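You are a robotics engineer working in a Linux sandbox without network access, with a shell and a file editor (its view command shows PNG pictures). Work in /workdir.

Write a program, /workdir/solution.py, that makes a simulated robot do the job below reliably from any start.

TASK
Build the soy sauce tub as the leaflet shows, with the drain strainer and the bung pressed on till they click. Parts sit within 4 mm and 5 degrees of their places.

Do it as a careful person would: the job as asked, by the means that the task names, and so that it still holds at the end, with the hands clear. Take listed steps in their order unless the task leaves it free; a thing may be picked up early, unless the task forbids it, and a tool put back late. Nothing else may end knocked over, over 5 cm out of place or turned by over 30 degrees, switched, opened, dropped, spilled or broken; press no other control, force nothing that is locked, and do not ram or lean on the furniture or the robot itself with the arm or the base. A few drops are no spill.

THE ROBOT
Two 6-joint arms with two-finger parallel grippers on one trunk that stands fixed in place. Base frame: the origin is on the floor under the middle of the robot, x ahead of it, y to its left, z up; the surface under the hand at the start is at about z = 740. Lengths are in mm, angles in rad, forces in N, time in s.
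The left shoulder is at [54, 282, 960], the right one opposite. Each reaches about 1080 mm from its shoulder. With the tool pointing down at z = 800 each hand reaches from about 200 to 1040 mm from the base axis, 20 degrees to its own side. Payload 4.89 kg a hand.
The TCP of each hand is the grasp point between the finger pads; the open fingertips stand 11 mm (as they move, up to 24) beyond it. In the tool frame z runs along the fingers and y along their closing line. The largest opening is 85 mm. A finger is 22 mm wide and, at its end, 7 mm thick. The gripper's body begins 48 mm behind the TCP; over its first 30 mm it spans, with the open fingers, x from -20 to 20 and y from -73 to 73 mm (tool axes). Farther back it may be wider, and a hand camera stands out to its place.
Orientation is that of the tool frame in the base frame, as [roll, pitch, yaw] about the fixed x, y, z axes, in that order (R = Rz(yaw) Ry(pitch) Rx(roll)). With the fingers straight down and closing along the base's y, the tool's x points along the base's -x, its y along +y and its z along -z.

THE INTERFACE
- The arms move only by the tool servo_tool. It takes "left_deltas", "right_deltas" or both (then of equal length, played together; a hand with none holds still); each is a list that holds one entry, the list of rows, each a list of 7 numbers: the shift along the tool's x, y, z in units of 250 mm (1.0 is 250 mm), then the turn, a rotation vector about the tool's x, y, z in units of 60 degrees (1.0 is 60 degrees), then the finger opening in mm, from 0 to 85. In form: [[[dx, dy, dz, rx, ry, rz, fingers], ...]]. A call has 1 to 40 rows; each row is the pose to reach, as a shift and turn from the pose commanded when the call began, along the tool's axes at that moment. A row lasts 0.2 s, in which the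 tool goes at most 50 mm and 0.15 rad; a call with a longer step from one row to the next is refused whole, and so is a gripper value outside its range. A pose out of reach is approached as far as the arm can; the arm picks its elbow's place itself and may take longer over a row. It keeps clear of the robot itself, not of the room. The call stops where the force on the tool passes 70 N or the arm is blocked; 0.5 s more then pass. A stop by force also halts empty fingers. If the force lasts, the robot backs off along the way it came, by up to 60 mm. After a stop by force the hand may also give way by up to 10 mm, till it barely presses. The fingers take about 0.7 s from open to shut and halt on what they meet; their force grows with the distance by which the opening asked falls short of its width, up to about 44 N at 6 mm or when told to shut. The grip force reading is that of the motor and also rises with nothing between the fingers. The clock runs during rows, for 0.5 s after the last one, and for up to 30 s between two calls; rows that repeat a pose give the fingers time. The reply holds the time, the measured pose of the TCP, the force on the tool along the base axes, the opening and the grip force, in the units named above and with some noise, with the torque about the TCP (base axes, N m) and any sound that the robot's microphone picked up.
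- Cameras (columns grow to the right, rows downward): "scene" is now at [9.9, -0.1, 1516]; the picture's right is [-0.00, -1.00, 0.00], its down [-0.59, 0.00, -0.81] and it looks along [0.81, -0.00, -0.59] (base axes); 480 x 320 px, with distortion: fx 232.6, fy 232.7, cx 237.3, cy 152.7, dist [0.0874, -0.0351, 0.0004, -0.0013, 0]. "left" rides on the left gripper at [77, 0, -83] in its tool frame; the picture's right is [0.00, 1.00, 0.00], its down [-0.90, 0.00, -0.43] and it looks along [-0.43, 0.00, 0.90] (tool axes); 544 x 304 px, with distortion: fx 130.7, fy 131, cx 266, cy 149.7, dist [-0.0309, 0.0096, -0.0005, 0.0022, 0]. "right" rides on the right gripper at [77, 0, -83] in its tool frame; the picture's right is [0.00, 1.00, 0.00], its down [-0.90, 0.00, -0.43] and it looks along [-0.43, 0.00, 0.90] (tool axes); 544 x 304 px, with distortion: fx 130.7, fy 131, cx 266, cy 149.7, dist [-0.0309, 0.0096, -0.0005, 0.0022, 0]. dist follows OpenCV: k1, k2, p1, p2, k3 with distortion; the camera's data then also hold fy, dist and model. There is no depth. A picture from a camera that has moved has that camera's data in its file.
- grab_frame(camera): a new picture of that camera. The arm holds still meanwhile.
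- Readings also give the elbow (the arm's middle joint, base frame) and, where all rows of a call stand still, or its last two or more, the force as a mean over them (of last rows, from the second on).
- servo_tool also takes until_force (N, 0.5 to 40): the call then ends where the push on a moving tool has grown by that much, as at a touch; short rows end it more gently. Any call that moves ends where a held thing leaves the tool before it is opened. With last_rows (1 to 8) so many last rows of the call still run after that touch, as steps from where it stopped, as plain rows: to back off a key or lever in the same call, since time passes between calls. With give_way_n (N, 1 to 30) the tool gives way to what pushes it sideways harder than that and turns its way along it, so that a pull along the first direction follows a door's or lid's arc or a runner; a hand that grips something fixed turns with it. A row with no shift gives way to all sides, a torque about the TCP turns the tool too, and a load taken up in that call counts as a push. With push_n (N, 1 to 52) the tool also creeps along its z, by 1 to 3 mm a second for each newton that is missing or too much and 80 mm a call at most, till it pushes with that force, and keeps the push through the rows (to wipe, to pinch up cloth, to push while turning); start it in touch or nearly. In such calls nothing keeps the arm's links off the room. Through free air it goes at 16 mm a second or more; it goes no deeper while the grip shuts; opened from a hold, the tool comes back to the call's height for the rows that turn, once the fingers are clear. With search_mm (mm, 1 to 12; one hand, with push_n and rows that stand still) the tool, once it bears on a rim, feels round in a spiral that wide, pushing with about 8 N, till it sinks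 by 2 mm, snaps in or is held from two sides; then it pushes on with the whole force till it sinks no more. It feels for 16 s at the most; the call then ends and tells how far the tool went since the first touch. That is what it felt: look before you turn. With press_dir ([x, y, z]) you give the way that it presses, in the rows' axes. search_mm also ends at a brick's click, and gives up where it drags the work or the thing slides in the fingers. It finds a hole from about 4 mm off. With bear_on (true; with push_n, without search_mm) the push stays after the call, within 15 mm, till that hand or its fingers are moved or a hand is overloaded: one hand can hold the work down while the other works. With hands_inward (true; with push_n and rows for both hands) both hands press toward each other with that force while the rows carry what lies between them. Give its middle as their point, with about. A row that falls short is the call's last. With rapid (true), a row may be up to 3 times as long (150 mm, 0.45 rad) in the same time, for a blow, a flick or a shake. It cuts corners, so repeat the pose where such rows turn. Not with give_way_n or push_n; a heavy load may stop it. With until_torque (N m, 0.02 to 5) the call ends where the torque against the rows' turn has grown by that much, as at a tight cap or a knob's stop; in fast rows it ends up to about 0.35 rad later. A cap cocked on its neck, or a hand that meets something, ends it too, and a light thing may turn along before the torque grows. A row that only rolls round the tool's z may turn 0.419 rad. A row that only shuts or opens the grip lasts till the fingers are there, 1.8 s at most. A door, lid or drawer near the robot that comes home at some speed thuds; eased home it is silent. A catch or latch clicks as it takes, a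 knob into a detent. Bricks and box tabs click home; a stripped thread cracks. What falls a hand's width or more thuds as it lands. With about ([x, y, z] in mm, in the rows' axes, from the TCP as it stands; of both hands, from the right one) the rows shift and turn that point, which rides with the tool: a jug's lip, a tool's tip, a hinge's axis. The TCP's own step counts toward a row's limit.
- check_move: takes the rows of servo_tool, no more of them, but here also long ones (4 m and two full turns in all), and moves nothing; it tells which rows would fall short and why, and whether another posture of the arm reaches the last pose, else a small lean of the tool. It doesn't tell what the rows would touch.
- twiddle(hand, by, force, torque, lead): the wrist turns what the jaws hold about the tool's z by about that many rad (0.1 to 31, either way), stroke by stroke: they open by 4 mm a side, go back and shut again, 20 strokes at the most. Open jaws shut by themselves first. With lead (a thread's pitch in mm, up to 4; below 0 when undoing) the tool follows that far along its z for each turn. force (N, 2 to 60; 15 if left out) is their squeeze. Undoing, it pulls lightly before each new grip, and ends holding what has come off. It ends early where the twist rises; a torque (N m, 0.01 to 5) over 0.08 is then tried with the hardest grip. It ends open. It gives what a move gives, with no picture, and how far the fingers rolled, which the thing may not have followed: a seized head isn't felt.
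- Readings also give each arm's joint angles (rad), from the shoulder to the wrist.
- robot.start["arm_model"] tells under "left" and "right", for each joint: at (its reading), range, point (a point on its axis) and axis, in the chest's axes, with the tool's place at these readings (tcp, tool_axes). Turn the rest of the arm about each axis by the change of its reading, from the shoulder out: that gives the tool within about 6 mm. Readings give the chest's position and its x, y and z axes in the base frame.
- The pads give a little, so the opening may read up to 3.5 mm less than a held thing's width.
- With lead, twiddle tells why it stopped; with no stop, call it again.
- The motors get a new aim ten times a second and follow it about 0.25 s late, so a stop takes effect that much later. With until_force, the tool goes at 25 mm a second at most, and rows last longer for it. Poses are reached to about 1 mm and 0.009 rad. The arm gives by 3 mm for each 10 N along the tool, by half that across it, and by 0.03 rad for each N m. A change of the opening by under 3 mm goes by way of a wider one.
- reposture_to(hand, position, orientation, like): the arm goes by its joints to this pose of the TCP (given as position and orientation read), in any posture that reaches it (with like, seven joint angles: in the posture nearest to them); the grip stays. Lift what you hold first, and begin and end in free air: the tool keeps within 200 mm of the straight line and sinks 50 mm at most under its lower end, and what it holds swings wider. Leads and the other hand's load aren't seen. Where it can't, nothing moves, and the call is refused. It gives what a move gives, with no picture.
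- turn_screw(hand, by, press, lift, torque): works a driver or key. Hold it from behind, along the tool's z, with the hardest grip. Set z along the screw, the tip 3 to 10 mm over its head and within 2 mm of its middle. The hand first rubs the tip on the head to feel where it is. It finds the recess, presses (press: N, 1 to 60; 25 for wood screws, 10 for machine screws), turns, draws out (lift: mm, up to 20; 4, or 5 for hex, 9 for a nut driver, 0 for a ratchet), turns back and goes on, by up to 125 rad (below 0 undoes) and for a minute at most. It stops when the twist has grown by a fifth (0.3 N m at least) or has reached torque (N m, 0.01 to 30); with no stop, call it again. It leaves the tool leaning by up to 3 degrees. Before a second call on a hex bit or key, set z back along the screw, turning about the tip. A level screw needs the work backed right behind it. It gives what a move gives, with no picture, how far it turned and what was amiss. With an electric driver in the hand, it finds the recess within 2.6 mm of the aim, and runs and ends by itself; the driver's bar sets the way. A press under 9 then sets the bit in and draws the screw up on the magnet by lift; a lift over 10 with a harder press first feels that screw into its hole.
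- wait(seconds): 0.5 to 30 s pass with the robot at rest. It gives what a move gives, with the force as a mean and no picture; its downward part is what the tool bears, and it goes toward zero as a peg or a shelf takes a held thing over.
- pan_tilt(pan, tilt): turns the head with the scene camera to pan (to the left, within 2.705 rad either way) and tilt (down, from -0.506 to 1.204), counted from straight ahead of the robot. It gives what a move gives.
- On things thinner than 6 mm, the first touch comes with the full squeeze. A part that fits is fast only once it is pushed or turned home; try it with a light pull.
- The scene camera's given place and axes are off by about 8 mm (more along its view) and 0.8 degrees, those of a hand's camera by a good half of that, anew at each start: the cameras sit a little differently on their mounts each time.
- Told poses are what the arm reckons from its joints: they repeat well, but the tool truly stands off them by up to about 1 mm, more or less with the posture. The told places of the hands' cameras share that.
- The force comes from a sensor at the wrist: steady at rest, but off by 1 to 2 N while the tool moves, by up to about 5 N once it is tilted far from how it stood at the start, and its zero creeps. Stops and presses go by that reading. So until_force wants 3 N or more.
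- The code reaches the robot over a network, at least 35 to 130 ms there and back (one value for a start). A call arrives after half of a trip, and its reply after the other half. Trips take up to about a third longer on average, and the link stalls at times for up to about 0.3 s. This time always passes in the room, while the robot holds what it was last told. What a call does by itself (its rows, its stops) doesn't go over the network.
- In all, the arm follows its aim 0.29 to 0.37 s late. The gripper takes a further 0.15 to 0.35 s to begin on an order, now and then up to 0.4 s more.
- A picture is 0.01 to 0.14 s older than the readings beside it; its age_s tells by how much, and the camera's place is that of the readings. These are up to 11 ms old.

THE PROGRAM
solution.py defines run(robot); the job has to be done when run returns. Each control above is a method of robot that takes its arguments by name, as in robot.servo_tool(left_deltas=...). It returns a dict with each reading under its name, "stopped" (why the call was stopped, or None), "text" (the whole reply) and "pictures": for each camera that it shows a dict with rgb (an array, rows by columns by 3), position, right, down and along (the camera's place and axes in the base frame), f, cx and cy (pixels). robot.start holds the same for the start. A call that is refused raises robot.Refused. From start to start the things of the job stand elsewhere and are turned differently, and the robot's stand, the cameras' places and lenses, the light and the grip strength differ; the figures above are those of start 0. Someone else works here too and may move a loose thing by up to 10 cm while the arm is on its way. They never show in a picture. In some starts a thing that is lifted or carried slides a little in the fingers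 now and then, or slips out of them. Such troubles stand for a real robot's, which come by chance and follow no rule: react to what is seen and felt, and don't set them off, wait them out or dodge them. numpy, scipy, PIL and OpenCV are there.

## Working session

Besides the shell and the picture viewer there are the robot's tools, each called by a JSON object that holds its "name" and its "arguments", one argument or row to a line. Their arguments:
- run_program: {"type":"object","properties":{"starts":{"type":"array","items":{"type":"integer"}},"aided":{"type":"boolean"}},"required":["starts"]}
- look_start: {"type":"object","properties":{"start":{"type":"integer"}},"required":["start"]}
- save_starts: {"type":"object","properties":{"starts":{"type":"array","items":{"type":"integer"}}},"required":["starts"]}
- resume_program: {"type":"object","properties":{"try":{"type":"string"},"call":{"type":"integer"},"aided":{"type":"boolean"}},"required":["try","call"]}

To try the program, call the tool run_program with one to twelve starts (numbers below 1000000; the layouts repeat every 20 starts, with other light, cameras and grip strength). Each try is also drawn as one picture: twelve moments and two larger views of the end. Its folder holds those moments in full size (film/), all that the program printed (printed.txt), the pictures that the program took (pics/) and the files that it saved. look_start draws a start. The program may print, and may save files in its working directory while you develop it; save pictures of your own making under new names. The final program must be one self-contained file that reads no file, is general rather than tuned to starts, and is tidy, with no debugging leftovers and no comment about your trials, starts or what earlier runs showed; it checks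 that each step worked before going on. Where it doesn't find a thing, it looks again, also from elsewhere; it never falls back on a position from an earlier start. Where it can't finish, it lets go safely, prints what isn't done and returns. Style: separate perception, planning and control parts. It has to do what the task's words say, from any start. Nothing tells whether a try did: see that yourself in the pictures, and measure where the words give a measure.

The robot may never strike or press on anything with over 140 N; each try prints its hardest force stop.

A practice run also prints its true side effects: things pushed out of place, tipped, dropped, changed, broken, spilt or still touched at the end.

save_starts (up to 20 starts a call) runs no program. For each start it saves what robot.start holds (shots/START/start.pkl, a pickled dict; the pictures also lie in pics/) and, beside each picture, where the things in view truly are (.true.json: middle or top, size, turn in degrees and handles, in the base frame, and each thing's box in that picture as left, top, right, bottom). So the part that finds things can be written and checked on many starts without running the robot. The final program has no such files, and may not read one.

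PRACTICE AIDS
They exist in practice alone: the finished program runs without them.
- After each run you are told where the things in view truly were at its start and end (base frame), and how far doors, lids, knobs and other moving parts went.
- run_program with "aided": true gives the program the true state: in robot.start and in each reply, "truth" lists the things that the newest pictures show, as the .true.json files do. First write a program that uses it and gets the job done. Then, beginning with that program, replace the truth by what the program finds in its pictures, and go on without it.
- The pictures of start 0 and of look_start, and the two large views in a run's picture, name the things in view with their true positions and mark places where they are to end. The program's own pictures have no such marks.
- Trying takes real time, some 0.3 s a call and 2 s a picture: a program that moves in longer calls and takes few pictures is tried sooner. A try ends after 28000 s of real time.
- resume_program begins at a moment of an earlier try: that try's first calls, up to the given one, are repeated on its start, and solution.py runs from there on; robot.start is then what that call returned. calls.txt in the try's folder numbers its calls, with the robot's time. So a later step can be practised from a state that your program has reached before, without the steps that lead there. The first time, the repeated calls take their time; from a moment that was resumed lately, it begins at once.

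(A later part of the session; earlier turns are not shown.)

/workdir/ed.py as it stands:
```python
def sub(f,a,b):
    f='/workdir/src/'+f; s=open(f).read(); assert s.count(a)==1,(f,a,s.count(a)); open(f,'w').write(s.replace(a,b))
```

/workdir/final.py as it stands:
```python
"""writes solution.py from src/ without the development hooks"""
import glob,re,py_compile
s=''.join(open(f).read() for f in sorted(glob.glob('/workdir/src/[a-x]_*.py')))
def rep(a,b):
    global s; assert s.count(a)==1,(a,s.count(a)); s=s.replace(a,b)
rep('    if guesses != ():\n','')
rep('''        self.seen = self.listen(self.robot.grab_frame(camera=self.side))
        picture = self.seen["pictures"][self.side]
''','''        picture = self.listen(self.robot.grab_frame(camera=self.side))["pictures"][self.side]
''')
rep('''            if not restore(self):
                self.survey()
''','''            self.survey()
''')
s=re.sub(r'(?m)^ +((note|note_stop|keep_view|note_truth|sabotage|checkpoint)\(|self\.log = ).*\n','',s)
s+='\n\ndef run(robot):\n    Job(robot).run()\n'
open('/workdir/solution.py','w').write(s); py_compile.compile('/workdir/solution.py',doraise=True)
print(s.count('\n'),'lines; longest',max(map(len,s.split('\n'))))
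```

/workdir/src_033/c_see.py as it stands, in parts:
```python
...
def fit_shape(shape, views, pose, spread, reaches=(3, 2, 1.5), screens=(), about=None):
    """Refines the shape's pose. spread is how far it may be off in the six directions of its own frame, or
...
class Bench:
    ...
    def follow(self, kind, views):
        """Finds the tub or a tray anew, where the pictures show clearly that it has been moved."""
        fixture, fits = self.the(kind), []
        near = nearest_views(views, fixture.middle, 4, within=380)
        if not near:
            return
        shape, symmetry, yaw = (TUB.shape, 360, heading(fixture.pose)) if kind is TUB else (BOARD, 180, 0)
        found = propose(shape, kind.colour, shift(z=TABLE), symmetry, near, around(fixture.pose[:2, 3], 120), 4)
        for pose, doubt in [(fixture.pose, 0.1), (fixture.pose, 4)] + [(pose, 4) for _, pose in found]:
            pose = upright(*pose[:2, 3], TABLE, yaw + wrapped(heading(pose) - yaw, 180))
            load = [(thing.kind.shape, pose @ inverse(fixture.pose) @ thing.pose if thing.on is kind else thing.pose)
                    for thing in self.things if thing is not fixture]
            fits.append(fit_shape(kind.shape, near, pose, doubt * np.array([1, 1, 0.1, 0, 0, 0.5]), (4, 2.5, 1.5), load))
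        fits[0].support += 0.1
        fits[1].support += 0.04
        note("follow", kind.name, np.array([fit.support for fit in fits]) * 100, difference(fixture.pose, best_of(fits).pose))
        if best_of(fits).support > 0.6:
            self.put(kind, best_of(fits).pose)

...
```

```bash
cd /workdir && sed -n 1130,1640p solution.py
```

```text
                        merits[fit] = fit.support + score / 4
        return max(merits, key=merits.get)

    def identify(self, kind, views, area, hints):
        """The best fit of a missing part, however it lies. hints are poses in which it may well be; they and an
        upright pose are preferred where they fit about as well. It counts for less where a pick came to nothing."""
        free = Hunt(kind, views, self).best(area)
        if kind in HOOPS and tilt(free.pose) > 90:
            free.pose = free.pose @ shift(z=2 * kind.middle[2]) @ turn(x=180)
        if tilt(free.pose) < 20:
            level = upright(*apply(free.pose, kind.middle), heading(free.pose)) @ shift(*-kind.middle)
            hints = hints + [raised(level, -self.room().spare(apply(level, kind.skin), -2).min())]
        fits = [examine(kind, pose, nearest_views(views, apply(pose, kind.middle), 4), self.solids(),
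                        (2, 2, 0.5, 0, 0, 2)) for pose in hints]
        hinted = best_of(fit for fit in fits if fit.count > 40)
        best = hinted if hinted.support > max(free.support - 0.06, 0) else free
        middle = apply(best.pose, kind.middle)
        best.support *= 0.9 ** sum(thing.kind is kind and np.linalg.norm(thing.middle - middle) < 12
                                   for thing in self.missed)
        return best

    def add(self, kind, pose):
        """Notes a loose part, and the tray that it lies on. A stave that stands in a groove is in line with it."""
        thing = Thing(kind, pose)
        for tray in map(self.the, TRAYS):
            local = inverse(tray.pose) @ pose
            if np.all(np.abs(apply(local, kind.middle)[:2]) < (165, 145)):
                thing.on = tray.kind
            for groove in GROOVES:
                place = upright(groove, local[1, 3], GROOVE_TOP, 180 * round(heading(local) / 180))
                if kind is STAVE and thing.on is tray.kind is STAVE_TRAY and kind.is_alike(local, place, 4, 6):
                    thing.pose = tray.pose @ place
        self.things.append(thing)
        return thing


# ======================================================================================================
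# Planning
# ======================================================================================================

class Stuck(Exception):
    """The job cannot go on."""


class Reach:
    """What one arm can reach, from the lengths of its links."""

    WRIST, HEEL, OFFSET, MOST_STRETCH, MOST_ROLL = 242.0, 100.0, 134.0, 806.0, 166.0

    def __init__(self, side):
        self.sign = 1 if side == "left" else -1
        self.root = np.array([60.0, 420.0 * self.sign, 960.0])

    def _wrist(self, positions, pointing):
        """The wrist's middle, the normal of the arm's plane and the axis of the wrist's middle joint."""
        wrist = positions - self.WRIST * pointing
        x, y, _ = (wrist - self.root).T
        swing = np.arctan2(y, x) + self.sign * np.arcsin(self.OFFSET / np.maximum(np.hypot(x, y), self.OFFSET))
        across = np.stack([-np.sin(swing), np.cos(swing), 0 * swing], -1)
        return wrist, across, unit(np.cross(pointing, across))

    def posture(self, poses):
        """For each pose: the arm's stretch, the last joint's roll, and points in the wrist and forearm."""
        pointing = poses[:, :3, 2]
        wrist, across, axis = self._wrist(poses[:, :3, 3], pointing)
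        heel = wrist - self.HEEL * axis
        forearm = heel + self.sign * self.OFFSET * across
        stretch = np.linalg.norm(forearm - self.root, axis=1)
        stretch[(np.abs(np.sum(pointing * across, 1)) > 0.93) | (stretch < 250)] = np.inf
        roll = np.degrees(np.arctan2(np.sum(poses[:, :3, 1] * axis, 1), -np.sum(poses[:, :3, 0] * axis, 1)))
        return stretch, roll, np.stack([wrist, heel, forearm, 0.8 * forearm + 0.2 * self.root], 1)

    def strain(self, poses):
        """A cost that grows toward the limits of the arm and is infinite beyond them."""
        stretch, roll, _ = self.posture(poses)
        cost = np.maximum(np.minimum(stretch, 1e4) - 760, 0) / 3 + np.maximum(np.abs(roll) - 140, 0) / 3
        return np.where((stretch < self.MOST_STRETCH) & (np.abs(roll) < self.MOST_ROLL), cost, np.inf)

    def eased(self, pose, most=12):
        """The pose, leant about the fingertips toward the shoulder by as little as brings it within reach."""
        tips = apply(pose, (0, 0, 20))
        axis = unit(np.cross(tips - self.root, (0, 0, 1)))
        leant = np.array([shift(*tips) @ turn(*angle * axis) @ shift(*-tips) @ pose for angle in range(most + 1)])
        return leant[np.argmax(self.posture(leant)[0] < self.MOST_STRETCH - 1)]

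    def poses(self, positions, pointing, roll):
        """Tool poses from where the TCP is, where the fingers point and the last joint's roll."""
        axis, roll = self._wrist(positions, pointing)[2], np.radians(roll)[:, None]
        x = -np.cos(roll) * axis - np.sin(roll) * np.cross(pointing, axis)
        poses = np.tile(np.eye(4), (len(x), 1, 1))
        poses[:, :3] = np.stack([x, np.cross(pointing, x), pointing, positions], -1)
        return poses

    def between(self, start, end, shares):
        """Poses on the straight way from start to end, with the last joint kept within its range."""
        shares = np.asarray(shares, float)
        first, last = self.posture(np.array([start, end]))[1]
        return self.poses(start[:3, 3] + np.outer(shares, end[:3, 3] - start[:3, 3]),
                          unit(start[:3, 2] + np.outer(shares, end[:3, 2] - start[:3, 2])),
                          first + shares * (last - first))

    def extent(self, start, end):
        """The length of that way, and the angle by which the tool turns on it."""
        poses = self.between(start, end, np.linspace(0, 1, 9))
        turns = Rotation.from_matrix(poses[:-1, :3, :3].transpose(0, 2, 1) @ poses[1:, :3, :3]).magnitude()
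        return np.linalg.norm(end[:3, 3] - start[:3, 3]), 8 * np.degrees(turns.max())

    def leg(self, start, end, step):
        """That way as rows that start and end gently."""
        length, angle = self.extent(start, end)
        rows = max(length / step, angle / 8.2)
        speeds = np.ones(1) if rows < 0.5 else np.r_[0.5, np.ones(int(np.ceil(rows)) - 1), 0.5]
        return self.between(start, end, np.cumsum(speeds) / speeds.sum())


class Room:
    """How high everything on the table stands, in cells of 1 mm."""

    CORNER, SIZE = np.array([400.0, -700.0]), np.array([800, 1400])

    def __init__(self, things, floor=TABLE):
        """things are (shape, pose); behind them all the leaflet leans back."""
        self.heights, self.grown = np.full(self.SIZE, floor, np.float32), {}
        self._add(LEAFLET_SPACE, shift(*-self.CORNER))
        for shape, pose in things:
            for block in shape.blocks:
                self._add(block, shift(*-self.CORNER) @ pose)

    def _add(self, block, pose):
        corners, normals = apply(pose, np.vstack([block.low, block.high])), block.normals @ pose[:3, :3].T
        low, high = np.clip([corners[:, :2].min(0), corners[:, :2].max(0) + 2], 0, self.SIZE - 1).astype(int)
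        patch = self.heights[low[0]:high[0] + 1, low[1]:high[1] + 1]
        outline = cv2.convexHull(np.round(16 * (corners[:, :2] - low)[:, ::-1]).astype(np.int32))
        covered = cv2.fillConvexPoly(np.zeros(patch.shape, np.uint8), outline, 1, shift=4) > 0
        x, y = (np.arange(low[k], high[k] + 1) - pose[k, 3] for k in (0, 1))
        upward = normals[:, 2] > 0.2
        tops = [(offset - normal[0] * x[:, None] - normal[1] * y) / normal[2]
                for normal, offset in zip(normals[upward], block.offsets[upward])]
        np.maximum(patch, pose[2, 3] + np.min(tops, 0), out=patch, where=covered, casting="unsafe")

    def spare(self, points, margin):
        """How high the points are above whatever stands within the margin of them; a margin below 0 shrinks it."""
        if margin not in self.grown:
            kernel = cv2.getStructuringElement(cv2.MORPH_ELLIPSE if margin < 8 else cv2.MORPH_RECT,
                                               (2 * abs(margin) + 1,) * 2)
            self.grown[margin] = (cv2.dilate if margin >= 0 else cv2.erode)(self.heights, kernel)
        cells = np.clip((points[..., :2] - self.CORNER + 0.5).astype(int), 0, self.SIZE - 1)
        return points[..., 2] - self.grown[margin][cells[..., 0], cells[..., 1]]

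    def bears(self, skin):
        """Whether a part with this skin would rest on something: it neither floats nor sinks in."""
        return self.spare(skin, 3).min() < 3.5 and np.mean(self.spare(skin, -3) < -3.5) < 0.02

    def clear(self, poses, skin, margin, above=1):
        """For each pose, whether the skin stays that far above all that stands within the margin of it."""
        poses = np.reshape(poses, (-1, 4, 4))
        return np.concatenate([self.spare(apply_all(some, skin), margin).min(1, initial=np.inf) >= above
                               for some in np.array_split(poses, 1 + len(poses) // 100)])

    def allows(self, reach, poses, skin, margin, above=None):
        """Whether the arm reaches all these poses, with the skin that far from everything."""
        poses = np.reshape(poses, (-1, 4, 4))
        return (np.isfinite(reach.strain(poses)).all() and self.spare(reach.posture(poses)[2], 55).min() >= 68
                and self.clear(poses, skin, margin, margin if above is None else above).all())


def plan_route(reach, room, start, goal, skin):
    """Stations of a free way from start to goal: straight up, across and straight down. None if there is none."""
    def stations(pose, margin):
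        lifted = [pose] + [reach.eased(raised(pose, height), height // 10)
                           for height in (15, 30, 50, 75, 105, 140, 180, 230, 290)]
        return [pose for pose in lifted if room.allows(reach, pose, skin, margin)]

    def is_free(first, second, margin):
        length, angle = reach.extent(first, second)
        shares = np.linspace(0, 1, 3 + int((length + 2.5 * angle) / 12))
        return all(room.allows(reach, reach.between(first, second, part), skin, margin)
                   for part in (shares[::4], shares))

    def length(way):
        return np.linalg.norm(np.diff([pose[:3, 3] for pose in way], axis=0), axis=1).sum()

    for margin in (12, 6):
        ways = []
        for first, last in itertools.product(stations(start, margin), stations(goal, margin)):
            ways.append([start, first, last, goal])
            middle = reach.between(first, last, [0.5])[0]
            for back, up in ((0, 60), (90, 20), (180, 60)):
                ways.append([start, first, shift(-back, 0, up) @ middle, last, goal])
        ways.sort(key=lambda way: length(way) + 60 * len(way))
        for way in ways[:12] + ways[12::len(ways) // 30 + 1]:
            if all(is_free(*pair, margin) for pair in zip(way[1:-2], way[2:-1])):
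                return [pose for before, pose in zip(way, way[1:]) if not np.allclose(before, pose)]
    return None


def plan_look(reach, room, skin, point, distance, roll=0.0, lean=0, origin=CAMERA):
    """A free pose with the point that far ahead of the origin, a place on the hand; None if there is none.

    The hand leans back toward its shoulder by `lean`, or by as much more as it needs to get there.
    """
    outward = unit((point - reach.root) * [1, 1, 0])
    for more, farther in itertools.product(range(0, 45, 5), (0, 20, 45, 80, 125)):
        angle = np.radians(lean + more)
        pointing = np.sin(angle) * outward - [0, 0, np.cos(angle)]
        pose = reach.poses((point - (distance + farther) * pointing)[None], pointing[None], [roll])[0]
        pose = pose @ shift(*-origin[:3])
        if room.allows(reach, pose, skin, 12) and reach.strain(pose[None])[0] < 12:
            return pose
    return None


def plan_touch(arm, room, thing):
    """The pose, as like the arm's own as can be, in which its shut fingertips stand on the part's top."""
    kind = thing.kind
    tools = from_above(0, kind.skin[:, 2].max(), headings=(0, 180) if kind.symmetry else ALL_ROUND).tools
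    for pose in sorted(thing.pose @ tools, key=lambda pose: np.linalg.norm(difference(arm.aim, pose)[3:])):
        above = arm.reach.eased(raised(pose, 15), 5)
        if room.allows(arm.reach, [above, raised(above, -11)], hand_skin(0), 1):
            return raised(above, -15)
    return None


# Offsets along the fingers' closing line and across it at which a stave may find its seat, the likeliest first.
PROBES = sorted(itertools.product((0, 2, -2), np.arange(-10, 11, 2.5)),
                key=lambda offset: np.hypot(5 * offset[0], offset[1]))[1:19]


class Step:
    """One part's way into a seat.

    It ends at one of the places, which are in the frame of the thing of the kind `on`. The hand brings the part
    to the entry, which lies `aside` from the mouth of the seat, then to the mouth, and pushes it in by `depth`
    along `way`, with one of the forces after the other. Where it meets the rim, the hand feels round with the
    force `feel`. The part is in once the hand is within `slack` of its place; the hand may go on `beyond` that.
    A hoop is let go `slide` above its place. neighbours are the sides of a stave on which others stand.
    """

    def __init__(self, name, kind, on, places, depth, forces, way=(0, 0, -1), aside=(0, 0, 6), feel=5, slack=3.2,
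                 beyond=8.0, slide=0.0, clicks=False, neighbours=()):
        self.name, self.kind, self.on, self.depth, self.forces = name, kind, on, depth, forces
        self.places = np.array([place @ turn(z=angle)
                                for place in places for angle in range(0, 360, kind.symmetry or 15)])
        self.way, self.aside, self.feel, self.slack = np.array(way, float), np.array(aside, float), feel, slack
        self.beyond, self.slide, self.clicks, self.neighbours = beyond, slide, clicks, neighbours
        self.fixture = TUB if on in PARTS else on

    def base(self, bench):
        return bench.the(self.on).pose if self.on else np.eye(4)

    def stations(self, bench, places):
        """The poses above those places at the entry, at the mouth and where the hand lets go."""
        end = np.array([0, 0, self.slide])
        mouth = end - (self.depth + 3) * self.way
        return [self.base(bench) @ shift(*offset) @ places for offset in (mouth + self.aside, mouth, end)]


def stave_steps(angles):
    """Each stave comes in from the side where no neighbour stands yet, the last one from outside."""
    steps, taken = [], set()
    for angle in angles:
        left, right = (angle + 30) % 360 in taken, (angle - 30) % 360 in taken
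        aside = apply(turn(z=angle), (30, 0, 6) if left and right else (4, 18 * (right - left), 6))
        steps.append(Step(f"stave {len(steps) + 1}", STAVE, TUB, [slot_pose(angle)], 14, (10, 14), aside=aside, slack=4,
                          neighbours=[1] * left + [-1] * right))
        taken.add(angle % 360)
    return steps


def hoop_step(kind, seat, overlap):
    """A hoop comes in high, since it may droop, and is let go once it is round the staves' tops by the overlap."""
    return Step(kind.name, kind, TUB, [shift(z=DRUM_TOP + seat)], overlap, (4,), aside=(0, 0, 40), feel=0, beyond=0,
                slide=STAVE_TOP - seat - overlap)


LEAFLET = [
    Step("drain strainer", STRAINER, TUB, [shift(z=DRUM_TOP)], 9, (9, 15, 25), slack=7, clicks=True),
    Step("drip dish", DISH, TUB, [shift(DISH_PLACE, 0, BOARD_TOP + 2)], 4, (4, 7), slack=2.6),
    Step("spigot", SPIGOT, TUB, [shift(-DRUM_RADIUS, 0, SPIGOT_HEIGHT)], 30, (3,), (1, 0, 0), (-8, 0, 0), 3, 5.5, 1.5),
    Step("spigot key", KEY, SPIGOT, [shift(-20, 0, 9)], 18, (5, 8), feel=3, slack=7),
    *stave_steps((0, -30, -60, -90, 30, 60, 90, 120, 150, 240, 210, 180)),
    hoop_step(BROAD_HOOP, 0, 7),
    hoop_step(NARROW_HOOP, STAVE_STEP, 4),
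    Step("lid", LID, TUB, [shift(z=DRUM_TOP + STAVE_TOP)], 6, (5, 8)),
    Step("bung", BUNG, LID, [shift(z=8)], 12, (9, 15, 25), slack=7, clicks=True),
]


FREE_SPOTS = [upright(x, y, TABLE, yaw) for x in (690, 790) for y in (-555, 455) for yaw in range(0, 360, 45)]


def laying_down(kind, rest, doubt=0):
    """The step that lays a part on a free spot of the table; in the hand, it may hang lower or higher by `doubt`."""
    return Step("the table", kind, None, [spot @ rest for spot in FREE_SPOTS], 0, (4,), aside=(0, 0, 10 + doubt),
                feel=0, slack=6 + doubt, beyond=8 + doubt)


def stages(kind):
    """Steps that set a fallen part down to be gripped anew, the most useful first."""
    steps = [laying_down(kind, rest) for rest in kind.rests]
    if kind is STAVE:
        places = [upright(x, y, GROOVE_TOP, yaw) for x in GROOVES for y in range(-120, 121, 12) for yaw in (0, 180)]
        steps.insert(0, Step("a groove", kind, STAVE_TRAY, places, 14, (6, 9), slack=4))
    return steps


class Carry:
    """A plan for one part: the arm, its grip with the tool's pose in the part's frame, and the step's place."""

    def __init__(self, arm, thing, grip, tool, step, place):
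        self.arm, self.thing, self.grip, self.tool, self.step, self.place = arm, thing, grip, tool, step, place
        self.stood = thing.stands and grip in thing.kind.grips

    def stations(self, bench):
        return self.step.stations(bench, self.place @ self.tool)

    def skin(self):
        """The hand with the part, and for a hoop also where it would be if it drooped."""
        kind = self.thing.kind
        part = apply(inverse(self.tool), kind.skin)
        drooped = [apply(droop(part.mean(0), 18), part)] if kind in HOOPS else []
        return np.vstack([hand_skin(self.grip.width), part, *drooped])

    def hover(self):
        """The pose from which the part is looked at, with the fingertips just above it."""
        pick = self.thing.pose @ self.tool
        lowest = apply(pick, hand_skin(self.grip.opening))[:, 2].min()
        top = apply(self.thing.pose, self.thing.kind.skin)[:, 2].max()
        return self.arm.reach.eased(raised(pick, top + 14 - lowest))


MARGINS = ((5, 0), (2, 4), (1, 10))


def posture_costs(reach, poses, cleared):
    """The cost of standing at these poses and of the way from there to the cleared ones."""
    lean = np.degrees(np.arccos(np.clip(-poses[:, 2, 2], -1, 1)))
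    return np.where(lean < 76, lean / 4, np.inf) + reach.strain(poses) + reach.strain(cleared)


def pick_costs(arm, thing, grip, rooms=None):
    """What each of the grip's tool poses costs at the thing. rooms are the room with the thing and without it."""
    picks = thing.pose @ grip.tools
    costs = grip.costs + posture_costs(arm.reach, picks, shift(z=45) @ picks)
    costs += np.abs(arm.reach.posture(picks)[1] - arm.reach.posture(arm.aim[None])[1]) / 40
    costs += 0.1 * max(0, -arm.reach.sign * thing.pose[1, 3])
    for steps in (inverse(failed) @ picks for failed in arm.failed_picks):
        costs += 25 * ((np.linalg.norm(steps[:, :3, 3], axis=1) < 25) & (np.trace(steps, axis1=1, axis2=2) > 3.85))
    if rooms:
        unsettled = np.flatnonzero(np.isfinite(costs))
        unsettled = unsettled[rooms[0].clear(picks[unsettled], hand_skin(grip.opening), 1)]
        skin, penalties = np.vstack([hand_skin(grip.opening), hand_skin(grip.width)]), np.full(len(costs), np.inf)
        for margin, penalty in MARGINS:
            clear = rooms[1].clear(picks[unsettled], skin, margin)
            penalties[unsettled[clear]], unsettled = penalty, unsettled[~clear]
        costs += penalties
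    return costs


def carry_options(arm, bench, thing, grip, step, costs):
    """The ways in which the arm reaches one of the step's places with that grip, cheapest first: their costs,
    the tool's poses in the part's frame and the places. costs are those of the picks."""
    tools, costs = grip.tools[np.isfinite(costs)], costs[np.isfinite(costs)]
    entries, _, ends = (poses.reshape(-1, 4, 4) for poses in step.stations(bench, step.places[:, None] @ tools))
    rolls = np.tile(arm.reach.posture(thing.pose @ tools)[1], len(step.places)) - arm.reach.posture(ends)[1]
    costs = np.tile(costs, len(step.places)) + posture_costs(arm.reach, ends, entries) + np.abs(rolls) / 40
    order = np.argsort(costs)[:np.isfinite(costs).sum()]
    return costs[order], tools[order % max(len(tools), 1)], step.places[order // max(len(tools), 1)]


def burdens(arms, bench, staves, later_steps):
    """For each of the staves: the least that the later steps cost with the others, if it is used now."""
    def least_cost(arm, stave, step):
        costs, tools, _ = carry_options(arm, bench, stave, *STAVE.grips, step, pick_costs(arm, stave, *STAVE.grips))
        return costs[np.all(np.outer(tools[:, 1, 2], step.neighbours) > -0.2, 1)].min(initial=300)

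    costs = np.array([[min(least_cost(arm, stave, step) for arm in arms) for step in later_steps] for stave in staves])
    others = [np.delete(costs, index, 0) for index in range(len(staves))]
    return [table[linear_sum_assignment(table)].sum() for table in others]


def plan_carry(arms, bench, things, step, grips, later_steps=(), leads_on=lambda pose: True):
    """The easiest carry of one of the things to a place of the step, with the hand clear of everything on the
    way. leads_on tells whether the job can go on with the part at that place."""
    room, room_without, trials = bench.room(), functools.lru_cache(2)(bench.room), []
    at_place = room_without(things[0]) if len(things) == 1 else room
    for thing, burden in zip(things, burdens(arms, bench, things, later_steps)):
        for arm, grip in itertools.product(arms, grips):
            costs, tools, places = carry_options(arm, bench, thing, grip, step,
                                                 pick_costs(arm, thing, grip, (room, room_without(thing))))
            ends = step.stations(bench, places[:4000] @ tools[:4000])[2]
            for k in np.flatnonzero(at_place.clear(ends, hand_skin(grip.release, 4), 1))[:1500 // len(grips)]:
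                carry = Carry(arm, thing, grip, tools[k], step, places[k])
                trials += [(costs[k] + 2 * penalty + burden, margin, carry) for margin, penalty in MARGINS]
    refused, dead_ends = set(), []
    for _, margin, carry in sorted(trials, key=lambda trial: trial[0]):
        reach, grip, (entry, mouth, end) = carry.arm.reach, carry.grip, carry.stations(bench)
        part, approach = end @ inverse(carry.tool), [entry, blend(mouth, entry, 0.5), mouth]
        if (carry in refused or any(step.kind.is_alike(part, pose) for pose in dead_ends)
                or not at_place.allows(reach, end, hand_skin(grip.release), margin, 1)
                or not at_place.allows(reach, approach, hand_skin(grip.width), margin, 1)
                or step not in LEAFLET and not at_place.clear(mouth @ inverse(carry.tool), step.kind.skin, 6).all()):
            continue
        if (Room([(step.kind.shape, part)]).clear(end, hand_skin(grip.release), 1).all()
                and plan_route(reach, room_without(carry.thing), carry.thing.pose @ carry.tool, entry, carry.skin())
                and plan_route(reach, room, carry.arm.aim, carry.hover(), hand_skin(grip.opening))):
            if leads_on(part):
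                return carry
            dead_ends.append(part)
        refused.add(carry)
        if len(refused) > 30 or len(dead_ends) > 5:
            break
    return None


def plan_rescue(arms, bench, thing, step, ways_round):
    """The first carry of the few that bring a fallen part to its step's place, by way of some of those stages."""
    carry = plan_carry(arms, bench, [thing], step, thing.kind.all_grips)
    for index, stage in enumerate(ways_round):
        carry = carry or plan_carry(
            arms, bench, [thing], stage, thing.kind.all_grips,
            leads_on=lambda pose: plan_rescue(arms, bench, Thing(thing.kind, pose), step, ways_round[:index]))
    return carry


def plan_clearing(arms, bench, thing):
    """A carry that takes a part out of a tight place with any grip at all and lays it down as flat as it can."""
    kind = thing.kind
    if any(np.linalg.norm((thing.middle - spot[:3, 3])[:2]) < 25 for spot in FREE_SPOTS):
        return None
    grips = kind.all_grips + rough_grips(kind, thing.pose)
    rests = [kind.resting(turn(*lean) @ thing.pose) for lean in ((0, 0), (30, 0), (-30, 0), (0, 30), (0, -30))]
    rests.sort(key=lambda rest: apply(rest, kind.middle)[2])
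    plans = (plan_carry(arms, bench, [thing], laying_down(kind, rest, 25), grips) for rest in rests)
    return next(filter(None, plans), None)


def plan_step(arms, bench, step, later_steps):
    """The next carry toward the step. A fallen part comes first, as it may be in the way of the others."""
    things = bench.loose(step.kind)
    standing = [thing for thing in things if (thing.racked if step.kind is STAVE else thing.stands)]
    fallen = [thing for thing in things if thing not in standing]
    plans = itertools.chain(
        (plan_rescue(arms, bench, thing, step, stages(step.kind)) for thing in fallen),
        (plan_clearing(arms, bench, thing) for thing in fallen),
        (plan_carry(arms, bench, standing, step, step.kind.grips, later_steps) for _ in standing[:1]),
        (plan_rescue(arms, bench, thing, step, stages(step.kind)[:1]) for thing in standing),
        (plan_clearing(arms, bench, thing) for thing in standing))
    return next(filter(None, plans), None)


# ======================================================================================================
# Control
# ======================================================================================================

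class Arm:
    """One arm: the pose it was last told to take (aim), and what it reads."""

    def __init__(self, robot, side, sounds):
        self.robot, self.side, self.sounds = robot, side, sounds
        self.camera, self.failed_picks = Camera(), []
        self.read(robot.start)
        self.aim, self.reach = self.pose, Reach(side)
        self.opening = float(np.clip(self.gap, 0, 85))

    def listen(self, reply):
        for heard in re.findall(r"heard: (.*)", reply["text"]):
            self.sounds += re.findall(r"\w+", heard)
        return reply

    def read(self, reply):
        self.reply = self.listen(reply)
        self.pose = shift(*reply[self.side + "_position"])
        self.pose[:3, :3] = Rotation.from_euler("xyz", reply[self.side + "_orientation"]).as_matrix()
        self.force = np.array(reply[self.side + "_force"])
        self.gap = reply[self.side + "_finger_gap"]

    def rows(self, poses):
        steps = [difference(self.aim, pose) for pose in poses]
        return [[*(step[:3] / 250).tolist(), *(step[3:] / 60).tolist(), float(self.opening)] for step in steps]

    def send(self, poses, **options):
        """Plays one row for each pose; tells whether the call ran to its end."""
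        self.read(self.robot.servo_tool(**{self.side + "_deltas": [self.rows(poses)]}, **options))
        finished = self.reply["stopped"] is None
        travel = np.linalg.norm(difference(self.aim, poses[-1]))
        resting = len(poses) > 1 and poses[-1] is poses[-2]
        if not finished or "push_n" in options:
            self.aim = self.pose
        else:
            self.aim = blend(poses[-1], self.pose, min(1.0, travel / 40) if resting else 0.0)
        return finished

    def follow(self, poses, **options):
        """Plays any number of rows, in as few calls as the interface allows."""
        poses = list(poses)
        while poses:
            count = 1
            while count < min(len(poses), 40) and np.linalg.norm(difference(self.aim, poses[count])[3:]) < 160:
                count += 1
            if not self.send(poses[:count], **options):
                return False
            poses = poses[count:]
        return True

    def move(self, *goals, step=48.0, rest=0, **options):
        """Goes straight from goal to goal, by at most `step` mm a row."""
        poses = [self.aim]
        for goal in goals:
            poses += list(self.reach.leg(poses[-1], goal, step))
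        return self.follow(poses[1:] + poses[-1:] * rest, **options)
```

```bash
cd /workdir && sed -n 1640,2080p solution.py
```

```text
        return self.follow(poses[1:] + poses[-1:] * rest, **options)

    def set_fingers(self, opening):
        self.opening = opening
        self.send([self.aim] * 2)

    def set_down(self):
        """Lowers what the hand holds till it touches something."""
        self.move(raised(self.aim, TABLE - self.aim[2, 3]), step=5, until_force=4)

    def wait(self, seconds):
        self.read(self.robot.wait(seconds=seconds))

    def look(self):
        picture = self.listen(self.robot.grab_frame(camera=self.side))["pictures"][self.side]
        return View(picture, self.pose, self.gap, self.camera)


# ======================================================================================================
# The job
# ======================================================================================================

class Lost(Exception):
    """Something is not as it was thought to be: what, the point round which to look, and the part in doubt, if any."""


class Job:
    VIEWS = {"right": ((700, -350), (870, -350), (740, -40)), "left": ((700, 300), (870, 330), (870, 150), (700, 130))}
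    MORE_VIEWS = ((620, -200), (780, -520), (920, -200), (620, 0), (780, 240), (620, 420), (920, 440), (940, 60))
    TCP = np.zeros(3)
    # A carry counts as one effort, and as three where the part has to be put back.
    MOST_EFFORT, MOST_EFFORT_IN_ALL = 9, 45

    def __init__(self, robot):
        self.sounds, self.bench = [], Bench()
        self.arms = [Arm(robot, side, self.sounds) for side in ("right", "left")]
        self.parked, self.doubted, self.efforts = set(), set(), collections.Counter()

    # Getting about ------------------------------------------------------------------------------------

    def travel(self, arm, goal, room, skin=None, rest=1):
        """Takes the arm to the goal on a free way, more slowly with a load; tells whether it got there."""
        step = 48 if skin is None else 32
        skin = hand_skin(round(arm.opening)) if skin is None else skin
        way = plan_route(arm.reach, room, arm.aim, goal, skin)
        if way is None:
            return False
        self.parked.discard(arm)
        return arm.move(*way, step=step, rest=rest) and (not rest or np.linalg.norm(difference(goal, arm.pose)) < 5)

    def park(self, arm, room):
        aside = shift(500, 480 * arm.reach.sign, 1020) @ turn(y=180)
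        if arm not in self.parked and self.travel(arm, aside, room, rest=0):
            self.parked.add(arm)

    def make_way(self, arm, room):
        for other in self.arms:
            if other is not arm:
                self.park(other, room)

    def look_at(self, arm, room, point, distance=250, **how):
        """A picture of the point, in a list; the list is empty where the arm can't get a view of it."""
        pose = plan_look(arm.reach, room, hand_skin(85), np.array(point, float), distance, **how)
        if pose is None:
            return []
        self.make_way(arm, room)
        arm.opening = 85
        return [arm.look()] if self.travel(arm, pose, room) else []

    def arm_near(self, point):
        return self.arms[int(point[1] > 0)]

    # Finding things -----------------------------------------------------------------------------------

    def survey(self):
        """Finds the tub, calibrates both cameras on it and finds the trays and the parts."""
        high, views = Room([], TRAY + 130), []
        for arm in self.arms:
            for point in self.VIEWS[arm.side]:
                views += self.look_at(arm, high, (*point, TRAY))
            if self.bench.the(TUB) is None:
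                self.locate(TUB, views[-1:], high)
            views += self.calibrate(arm, high)
        for kind in TRAYS:
            self.locate(kind, views, high)
        for point in self.MORE_VIEWS:
            self.bench.stock_rack(views)
            for kind in self.bench.missing():
                fit = self.bench.find(kind, views)
                if fit.support >= Bench.SURE:
                    self.bench.add(kind, fit.pose)
            if not self.bench.missing():
                return
            views += self.look_at(self.arm_near(point), high, (*point, TRAY))
        self.take_stock(self.bench.the(TUB).middle)

    def locate(self, kind, views, room):
        """Finds the tub or a tray in these pictures, or else in new ones."""
        for point in ((760, -120), (760, 80), (900, -120), (900, 80), (780, -330), (780, 260), None):
            fit = self.bench.find_tub(views[-1:]) if kind is TUB else self.bench.find_tray(kind, views)
            if fit.support >= Bench.SURE:
                return self.bench.put(kind, fit.pose)
            if point:
                views = views + self.look_at(self.arm_near(point), room, (*point, TRAY))
        raise Stuck(f"the {kind.name} is nowhere to be seen")

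    def calibrate(self, arm, room):
        for _ in range(3):
            tub, views = self.bench.the(TUB).pose, []
            top = apply(tub, (0, 0, DRUM_TOP))
            for roll, lean in ((0, 40), (-80, 15), (0, 15), (80, 15)):
                views += self.look_at(arm, room, top, 90, roll=roll, lean=lean, origin=self.TCP)
            if len(views) > 2:
                fit = calibrate(views, tub)
                front = face_front(views, fit.pose)
                if fit.support > 0.8 and front.support > 0.6:
                    self.bench.put(TUB, front.pose)
                    return views
            arm.camera = Camera()
            self.locate(TUB, self.look_at(arm, room, tub[:3, 3]), room)
        raise Stuck(f"the {arm.side} camera can't be calibrated on the tub bottom")

    def take_stock(self, near, suspect=None):
        """Looks round the point, then over the whole table, till every part is accounted for."""
        bench, views, gone = self.bench, [], []
        x, y = np.clip(near[:2], (700, -520), (900, 400))
        rounds = [(self.arm_near(near), around((x, y), 250),
                   [(x + dx, y + dy) for dx, dy in ((0, 0), (-110, -80), (-110, 80), (40, 90), (40, -90))])]
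        for arm in sorted(self.arms, key=lambda arm: arm is self.arm_near(near)):
            points = [point for point in self.MORE_VIEWS if self.arm_near(point) is arm]
            rounds.append((arm, around((790, 290 * arm.reach.sign), 350), [*self.VIEWS[arm.side], *points]))
        self.arms[0].wait(2)
        for (arm, area, points), bar in zip(rounds, (0.6, 0.55, 0.5)):
            room = bench.wary_room()
            fresh = [view for point in points for view in self.look_at(arm, room, (*point, TRAY), 240)]
            views += fresh
            for kind in (TUB, *TRAYS):
                bench.follow(kind, fresh)
            if suspect in bench.things:
                bench.things.remove(suspect)
                gone.append(suspect)
            gone += bench.review(fresh)
            while views and any(self.search(kind, views, area, gone, bar) for kind in bench.missing()):
                pass
            if not bench.missing():
                return

    def search(self, kind, views, area, gone, bar):
        """Takes a close look at the likeliest places of a missing part; tells whether it was found with a support
        above the bar. It may still be where one of those that are gone was, or have dropped into its seat. A stave
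        is set in anew even then, since the gap between two others looks much like one."""
        bench, step = self.bench, self.to_do()[0]
        seats = [step.base(bench) @ step.places[0]] if step.kind is kind else []
        hints = seats + [thing.pose for thing in gone if thing.kind is kind
                         and not any(clash(kind, thing.pose, kind.shape, other.pose) for other in bench.loose(kind))]
        for _ in range(2):
            guess = bench.identify(kind, views, area, hints)
            if guess.support < 0.35:
                break
            middle, close = apply(guess.pose, kind.middle), []
            room = Room(bench.solids() + [(kind.shape, raised(guess.pose, 15))], TRAY + 30)
            for roll, lean in ((0, 30), (-100, 10), (100, 10)):
                close += self.look_at(self.arm_near(middle), room, middle, 55 + kind.shape.radius / 3,
                                      roll=roll, lean=lean, origin=self.TCP)
            fit = bench.identify(kind, close + nearest_views(views, middle, 2), around(middle, 50),
                                 hints + [guess.pose])
            views += close
            if fit.support > bar:
                thing = bench.add(kind, fit.pose)
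                seated = any(kind.is_alike(fit.pose, seat, 3.5, 3.5) for seat in seats)
                if seated and self.has_clicked(step) and kind is not STAVE:
                    thing.on, thing.step = step.fixture, step
                return True
        return False

    # Handling one part --------------------------------------------------------------------------------

    def aim_at(self, carry):
        """Takes the hand over the part and sees from there whether it still lies as it did. The strainer has to
        fit better than the others, since its steel takes on the colour of the tray."""
        arm, thing, room = carry.arm, carry.thing, self.bench.room()
        self.make_way(arm, room)
        arm.opening = carry.grip.opening
        if not self.travel(arm, carry.hover(), room):
            arm.failed_picks.append(thing.pose @ carry.tool)
            raise Lost(f"The hand can't get over the {thing.kind.name}", arm.pose[:3, 3])
        fit = self.bench.refit(thing, [arm.look()])
        off = difference(thing.pose, fit.pose)
        if fit.support < (0.5 if thing.kind is STRAINER else 0.4):
            raise self.miss(carry, f"The {thing.kind.name} isn't seen where it was")
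        thing.pose = thing.pose @ shift(off[0]) if thing.racked and abs(off[1]) < 4 else fit.pose

    def pick(self, carry):
        """Grips the part and lifts it a little, unless it is held back."""
        arm, thing, grip = carry.arm, carry.thing, carry.grip
        pick = thing.pose @ carry.tool
        if arm.move(raised(pick, carry.hover()[2, 3] - pick[2, 3] - 12), pick, step=10, rest=1, until_force=8):
            arm.set_fingers(0)
            if grip.least < arm.gap < grip.width + 3.5:
                carry.tool = carry.tool @ nudge(difference(pick, arm.pose) * (1, 0, 1, 0, 1, 0))
                free = arm.move(raised(arm.aim, 19), step=5, rest=1, until_force=4)
                self.check_hold(carry)
                if free:
                    return
                arm.move(raised(arm.aim, pick[2, 3] - arm.pose[2, 3]), step=5, rest=1, until_force=8)
            arm.set_fingers(grip.opening)
        arm.move(raised(arm.aim, carry.hover()[2, 3] - pick[2, 3]), step=15)
        raise self.miss(carry, f"The {thing.kind.name} couldn't be picked up")

    def miss(self, carry, what):
        """Notes a pick that came to nothing, so that another grip or another place is preferred next time."""
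        carry.arm.failed_picks.append(carry.thing.pose @ carry.tool)
        self.bench.missed.append(carry.thing)
        return Lost(what, carry.thing.middle, carry.thing)

    def check_hold(self, carry):
        arm, thing = carry.arm, carry.thing
        if arm.gap < min(0.4 * carry.grip.width, carry.grip.least) or "left the tool" in (arm.reply["stopped"] or ""):
            thing.pose = arm.pose @ inverse(carry.tool)
            self.bench.things.remove(thing)
            raise Lost(f"The {thing.kind.name} slipped out of the hand", thing.middle)

    def measure(self, carry, missed=False):
        """Sees how the part sits in the hand and where its seat is; tells whether the seat was seen. Of an upright
        strainer or key, the grip tells more than the picture does."""
        arm, thing, step = carry.arm, carry.thing, carry.step
        view, thing.pose, thing.on = arm.look(), arm.pose @ inverse(carry.tool), None
        if not (carry.stood and thing.kind in (STRAINER, KEY)):
            fit = examine_held(thing.kind, thing.pose, view, self.bench.solids(thing), 1 if carry.stood else 3, missed)
            if fit.support >= Bench.SURE:
                thing.pose, carry.tool = fit.pose, inverse(fit.pose) @ arm.pose
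        return step.on is None or self.bench.check(step.fixture, [view])

    def bring(self, carry):
        """Carries the part to its entry and sets it straight there; tells whether it got there."""
        arrived = self.travel(carry.arm, carry.stations(self.bench)[0], self.bench.room(carry.thing), carry.skin())
        self.check_hold(carry)
        for _ in range(3):
            if not (arrived and self.measure(carry)):
                return False
            entry = carry.stations(self.bench)[0]
            if np.abs(difference(carry.arm.aim, entry)).max() < 5:
                break
            carry.arm.move(entry, step=10, rest=1, until_force=6)
            self.check_hold(carry)
        return True

    def has_clicked(self, step):
        """Whether the part was heard to click home and not to come off since, if it is one that clicks."""
        return not step.clicks or [sound for sound in self.sounds if sound in ("snap", "pop")][-1:] == ["snap"]

    def is_in(self, step, short):
        """A part that hasn't clicked has to be all the way down, where the fingertips may keep it from clicking."""
        return short <= (step.slack if self.has_clicked(step) else 1)

    def push(self, carry, end, way):
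        """Pushes till the part goes no farther; gives how far it is short of its place."""
        arm, step = carry.arm, carry.step
        short = (end[:3, 3] - arm.pose[:3, 3]) @ way
        for count, force in enumerate(step.forces + step.forces[-1:]):
            ahead = (end[:3, 3] - arm.aim[:3, 3]) @ way + step.beyond
            all_the_way = arm.move(shift(*way * ahead) @ arm.aim, step=4, rest=1, until_force=force)
            self.check_hold(carry)
            before, short = short, (end[:3, 3] - arm.pose[:3, 3]) @ way
            on_rim = (count or step.kind is STAVE) and short > step.depth - 2
            at_rest = count and before - short < 0.4
            if all_the_way or on_rim or (short < 0.7 or at_rest) and self.has_clicked(step):
                break
        return short

    def probe(self, carry):
        """Sets a stave that stands on the rim down on spot after spot round there, till it sinks in. If it were
        dragged, it would swivel in the fingers."""
        arm, rim = carry.arm, carry.arm.pose
        closing = unit(rim[:3, 1] * (1, 1, 0))
        for along, across in PROBES:
            spot = shift(*along * closing + across * np.cross(closing, (0, 0, 1))) @ rim
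            arm.move(raised(arm.aim, 4), raised(spot, 4), raised(spot, -4.5), step=5, rest=1, until_force=9)
            self.check_hold(carry)
            if arm.pose[2, 3] < rim[2, 3] - 2.3:
                return

    def seat(self, carry):
        """Pushes the part into its seat, feeling round where it meets the rim; tells whether it is in."""
        arm, step = carry.arm, carry.step
        for width in (4, 6, 8, 8):
            (_, mouth, end), way = carry.stations(self.bench), step.base(self.bench)[:3, :3] @ step.way
            arm.move(mouth, step=8, rest=1, until_force=6)
            self.check_hold(carry)
            short = self.push(carry, end, way)
            if step.kind is STAVE and step.feel and short > 0.6 * step.depth:
                # It stands on the rim, which tells how far it has slid in the fingers.
                carry.tool, end = raised(carry.tool, short - step.depth), raised(end, short - step.depth)
                self.probe(carry)
                short = self.push(carry, end, way)
            elif step.feel and not self.is_in(step, short):
                arm.send([arm.aim] * 2, push_n=step.feel, search_mm=width, press_dir=(way @ arm.aim[:3, :3]).tolist())
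                short = self.push(carry, end, way)
            if self.is_in(step, short):
                return True
            arm.move(shift(*way * min(short - step.depth - 9, -5)) @ arm.aim, step=8, rest=1)
            self.check_hold(carry)
            self.measure(carry, missed=True)
        return False

    def let_go(self, carry):
        arm, thing = carry.arm, carry.thing
        thing.pose = arm.pose @ inverse(carry.tool)
        arm.set_fingers(carry.grip.release)
        arm.move(carry.hover(), step=15, rest=1)

    def put_back(self, carry, pose):
        """Returns the part to where it lay, or else sets it down on what is below it."""
        carry.step = Step("its old place", carry.thing.kind, None, [pose], 14, (5,), feel=3 * carry.stood)
        carry.place = pose
        returned = self.bring(carry) and self.seat(carry)
        if not returned:
            carry.arm.set_down()
        self.let_go(carry)
        if returned:
            self.bench.things.remove(carry.thing)
            self.bench.add(carry.thing.kind, pose)

    def press(self, arm, thing, force):
        """Presses on the part's top with the shut fingers; tells whether it is as high as that of a seated one.
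        Where the hand can't get there, the part has the benefit of the doubt."""
        room, opening = self.bench.room(), arm.opening
        touch, arm.opening = plan_touch(arm, room, thing), 0
        if touch is None or not self.travel(arm, raised(touch, 15), room, rest=0):
            arm.opening = opening
            return True
        arm.move(raised(touch, -9), step=5, rest=1, until_force=force)
        height, arm.opening = arm.pose[2, 3] - touch[2, 3], opening
        arm.move(raised(arm.aim, 15 - min(height, 0)), step=15)
        return -4 < height < 3

    def confirm(self, carry):
        """Sees whether the part sits on its place, with the hand off it, and presses on a stave or a part that
        has yet to click. One that was laid on the table may have rolled or tipped, and is looked for anew."""
        thing, step = carry.thing, carry.step
        if step.on is None:
            raise Lost(f"The {thing.kind.name} is laid down for a better grip", thing.middle, thing)
        views = [carry.arm.look()]
        self.bench.check(step.fixture, views)
        thing.pose, thing.on = step.base(self.bench) @ carry.place, step.fixture
        sits = self.bench.sits(thing, views)
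        if sits and (thing.kind is STAVE and step.on is TUB or not self.has_clicked(step)):
            sits = self.press(carry.arm, thing, 15 if step.clicks else 6)
        if not (sits and self.has_clicked(step)):
            raise Lost(f"The {thing.kind.name} doesn't sit on its place", thing.middle, thing)
        thing.step = step if step in LEAFLET else None

    def carry_out(self, carry):
        thing, step = carry.thing, carry.step
        self.sounds.clear()
        self.aim_at(carry)
        origin = thing.pose
        self.pick(carry)
        if not (self.bring(carry) and self.seat(carry)):
            seat = carry.stations(self.bench)[2][:3, 3]
            carry.arm.failed_picks.append(origin @ carry.tool)
            self.efforts[step] += 2
            self.put_back(carry, origin)
            raise Lost(f"The {thing.kind.name} didn't go in and is put back", seat)
        self.let_go(carry)
        self.confirm(carry)

    # The whole ----------------------------------------------------------------------------------------

    def to_do(self):
        return [step for step in LEAFLET if not any(thing.step is step for thing in self.bench.things)]

    def advance(self):
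        """Does the next step of the leaflet, or brings a fallen part nearer to it."""
        step, *later = self.to_do()
        self.efforts[step] += 1
        if self.efforts[step] > self.MOST_EFFORT or sum(self.efforts.values()) > self.MOST_EFFORT_IN_ALL:
            raise Stuck("too much went wrong")
        for looked_again in (False, True):
            carry = plan_step(self.arms, self.bench, step, [other for other in later if other.kind is step.kind])
            if carry:
                return self.carry_out(carry)
            if not looked_again:
                thing = next(iter(self.bench.loose(step.kind)), None)
                self.take_stock((thing or self.bench.the(TUB)).middle, thing)
                if self.to_do()[:1] != [step]:
                    return None
        raise Stuck(f"no hand can bring the {step.kind.name} to its place" if self.bench.loose(step.kind)
                    else f"the {step.kind.name} is nowhere to be seen")

    def inspect(self):
        """Looks the finished tub over, in case a part that shows from outside has been knocked off its place."""
        bench, arm = self.bench, self.arm_near(self.bench.the(TUB).middle)
        for kinds in ((BUNG, LID, NARROW_HOOP), (KEY, SPIGOT, DISH, BROAD_HOOP)):
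            views = self.look_at(arm, bench.room(), bench.the(kinds[0]).middle, 50, lean=30, origin=self.TCP)
            bench.check(TUB, views)
            for thing in map(bench.the, kinds):
                if thing.kind not in self.doubted and not bench.sits(thing, views, 7, 0.38):
                    thing.step = None
                    self.doubted.add(thing.kind)
                    raise Lost(f"The {thing.kind.name} seems to have left its place", thing.middle, thing)

    def build(self):
        """Does the leaflet's steps in their order, and takes stock whenever something is amiss."""
        while True:
            try:
                if not self.to_do():
                    return self.inspect()
                self.advance()
            except Lost as lost:
                print(f"{lost.args[0]}; looking again.")
                self.take_stock(*lost.args[1:])

    def withdraw(self):
        """Sets down whatever a hand still holds and takes both hands out of the way."""
        for arm in self.arms:
            if arm.opening == 0 and arm.gap > 1:
                arm.set_down()
                arm.set_fingers(min(arm.gap + 12, 85))
            self.park(arm, self.bench.room() if not self.to_do() else self.bench.wary_room())

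    def run(self):
        """Builds the tub. Whatever stops that, the hands let go safely."""
        try:
            self.survey()
            self.build()
            print("The tub is built.")
        except Exception as trouble:
            undone = ", ".join(step.name for step in self.to_do()) or "the last check"
            print(f"Stopped: {trouble}. Not done: {undone}.")
        self.withdraw()


def run(robot):
    Job(robot).run()
```

```bash
cd /workdir && python - <<'E'
from ed import sub
sub('c_see.py','''            fits.append(fit_shape(kind.shape, near, pose, doubt * np.array([1, 1, 0.1, 0, 0, 0.5]), (4, 2.5, 1.5), load))
''','''            spread = doubt * np.array([1, 1, 0.1, 0, 0, 0.5])
            fits.append(fit_shape(kind.shape, near, pose, spread, (4, 2.5, 1.5), load))
''')
E
python final.py && sed -n 832,872p solution.py && cp solution.py /workdir/final_034.py.txt && rm -f resume.txt; python -c "import solution; print('ok')"; ls
```

```text
2075 lines; longest 120
    bar = best.support + (0.03 if hangs else 0.12)
    for aside, sag, angle, swivel in guesses:
        slid = raised(view.tool @ droop(in_hand[:3, 3], angle, swivel) @ in_hand @ shift(y=aside), -sag)
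        fit = fit_shape(kind.shape, [view], slid, (2.5, 0.6, 2.5, 3 if hangs else 1, 3, 1), screens=screens, about=pads)
        if fit.support > bar:
            best, bar = fit, fit.support
    return best


class Clues:
    """What one picture shows of a missing part, beyond what the known things account for.

    Its layers are pictures without distortion: the depth of the known things, the odds that a pixel shows the
    part and not them, and the edges, as complex numbers with twice the edge's direction as their angle.
    """

    def __init__(self, view, colour, things):
        self.size = np.array(view.rgb.shape[1::-1])
        pixels = np.dstack(np.meshgrid(*map(np.arange, self.size)))
        self.rays = np.dstack([(pixels - view.middle) / view.focal, np.ones(self.size[::-1])]).astype(np.float32)
        self.to_camera, self.eye = inverse(view.pose), view.pose[:3, 3]
        self.lens = np.c_[np.diag(view.focal), view.middle + 0.5].astype(np.float32)
        rgb = cv2.remap(view.rgb, view.pixels(self.rays).astype(np.float32), None, cv2.INTER_LINEAR, borderValue=np.nan)
        self.depths = np.where(np.isnan(rgb[..., 0]), 0, 3000).astype(np.float32)
        rgb = np.nan_to_num(rgb)
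        for block in view.gripper:
            self.depths[self._draw(block, view.tool)] = 0
        colours, indices = [colour, TEAL], np.uint8(self._draw(TABLE_TOP, np.eye(4)))
        indices[self._draw(LEAFLET_SPACE, np.eye(4))] = 0
        for thing in things:
            for count, block in enumerate(thing.kind.shape.blocks):
                shade = DARK_WOOD if thing.kind.colour is PINE and count else thing.kind.colour
                colours += [shade] * (shade not in colours)
                indices[self._draw(block, thing.pose)] = colours.index(shade)
        known = np.max([view.likeness(rgb, shade) * cv2.dilate(np.uint8(indices == index), np.ones((5, 5)))
                        for index, shade in enumerate(colours)], 0)
        odds = (0.1 + view.likeness(rgb, colour)) / (0.1 + np.maximum(known, 0.2))
        self.odds = cv2.GaussianBlur(np.log(odds), None, 0.7)
        slope = (cv2.Sobel(rgb, -1, 1, 0) + 1j * cv2.Sobel(rgb, -1, 0, 1)) / 8 / (rgb + 0.15)
        edges = -np.sum(slope ** 2, -1) / (np.sum(np.abs(slope) ** 2, -1) + 0.06 ** 2)
        self.edges = ndimage.gaussian_filter(edges, 0.8)
ok
__pycache__
base.py
build.sh
cal2.py
dev.py
e1.py
e2.py
e3.py
e4.py
ed.py
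ev.sh
fake.py
final.py
final_034.py.txt
fit0.py
geo.py
kin.py
lg.sh
m1.py
m2.py
m3.py
meas.py
model0.py
mont.py
pics
resc.py
runs
shots
sim.py
solution.py
src
src_018
src_019
src_021
src_025
src_026
src_027
src_033
start0
stats.py
t1.py
t10.py
t11.py
t12.py
t13.py
t14.py
t15.py
t16.py
t17.py
t18.py
t2.py
t3.py
t4.py
t5.py
t6.py
t7.py
t8.py
t9.py
v
x
```

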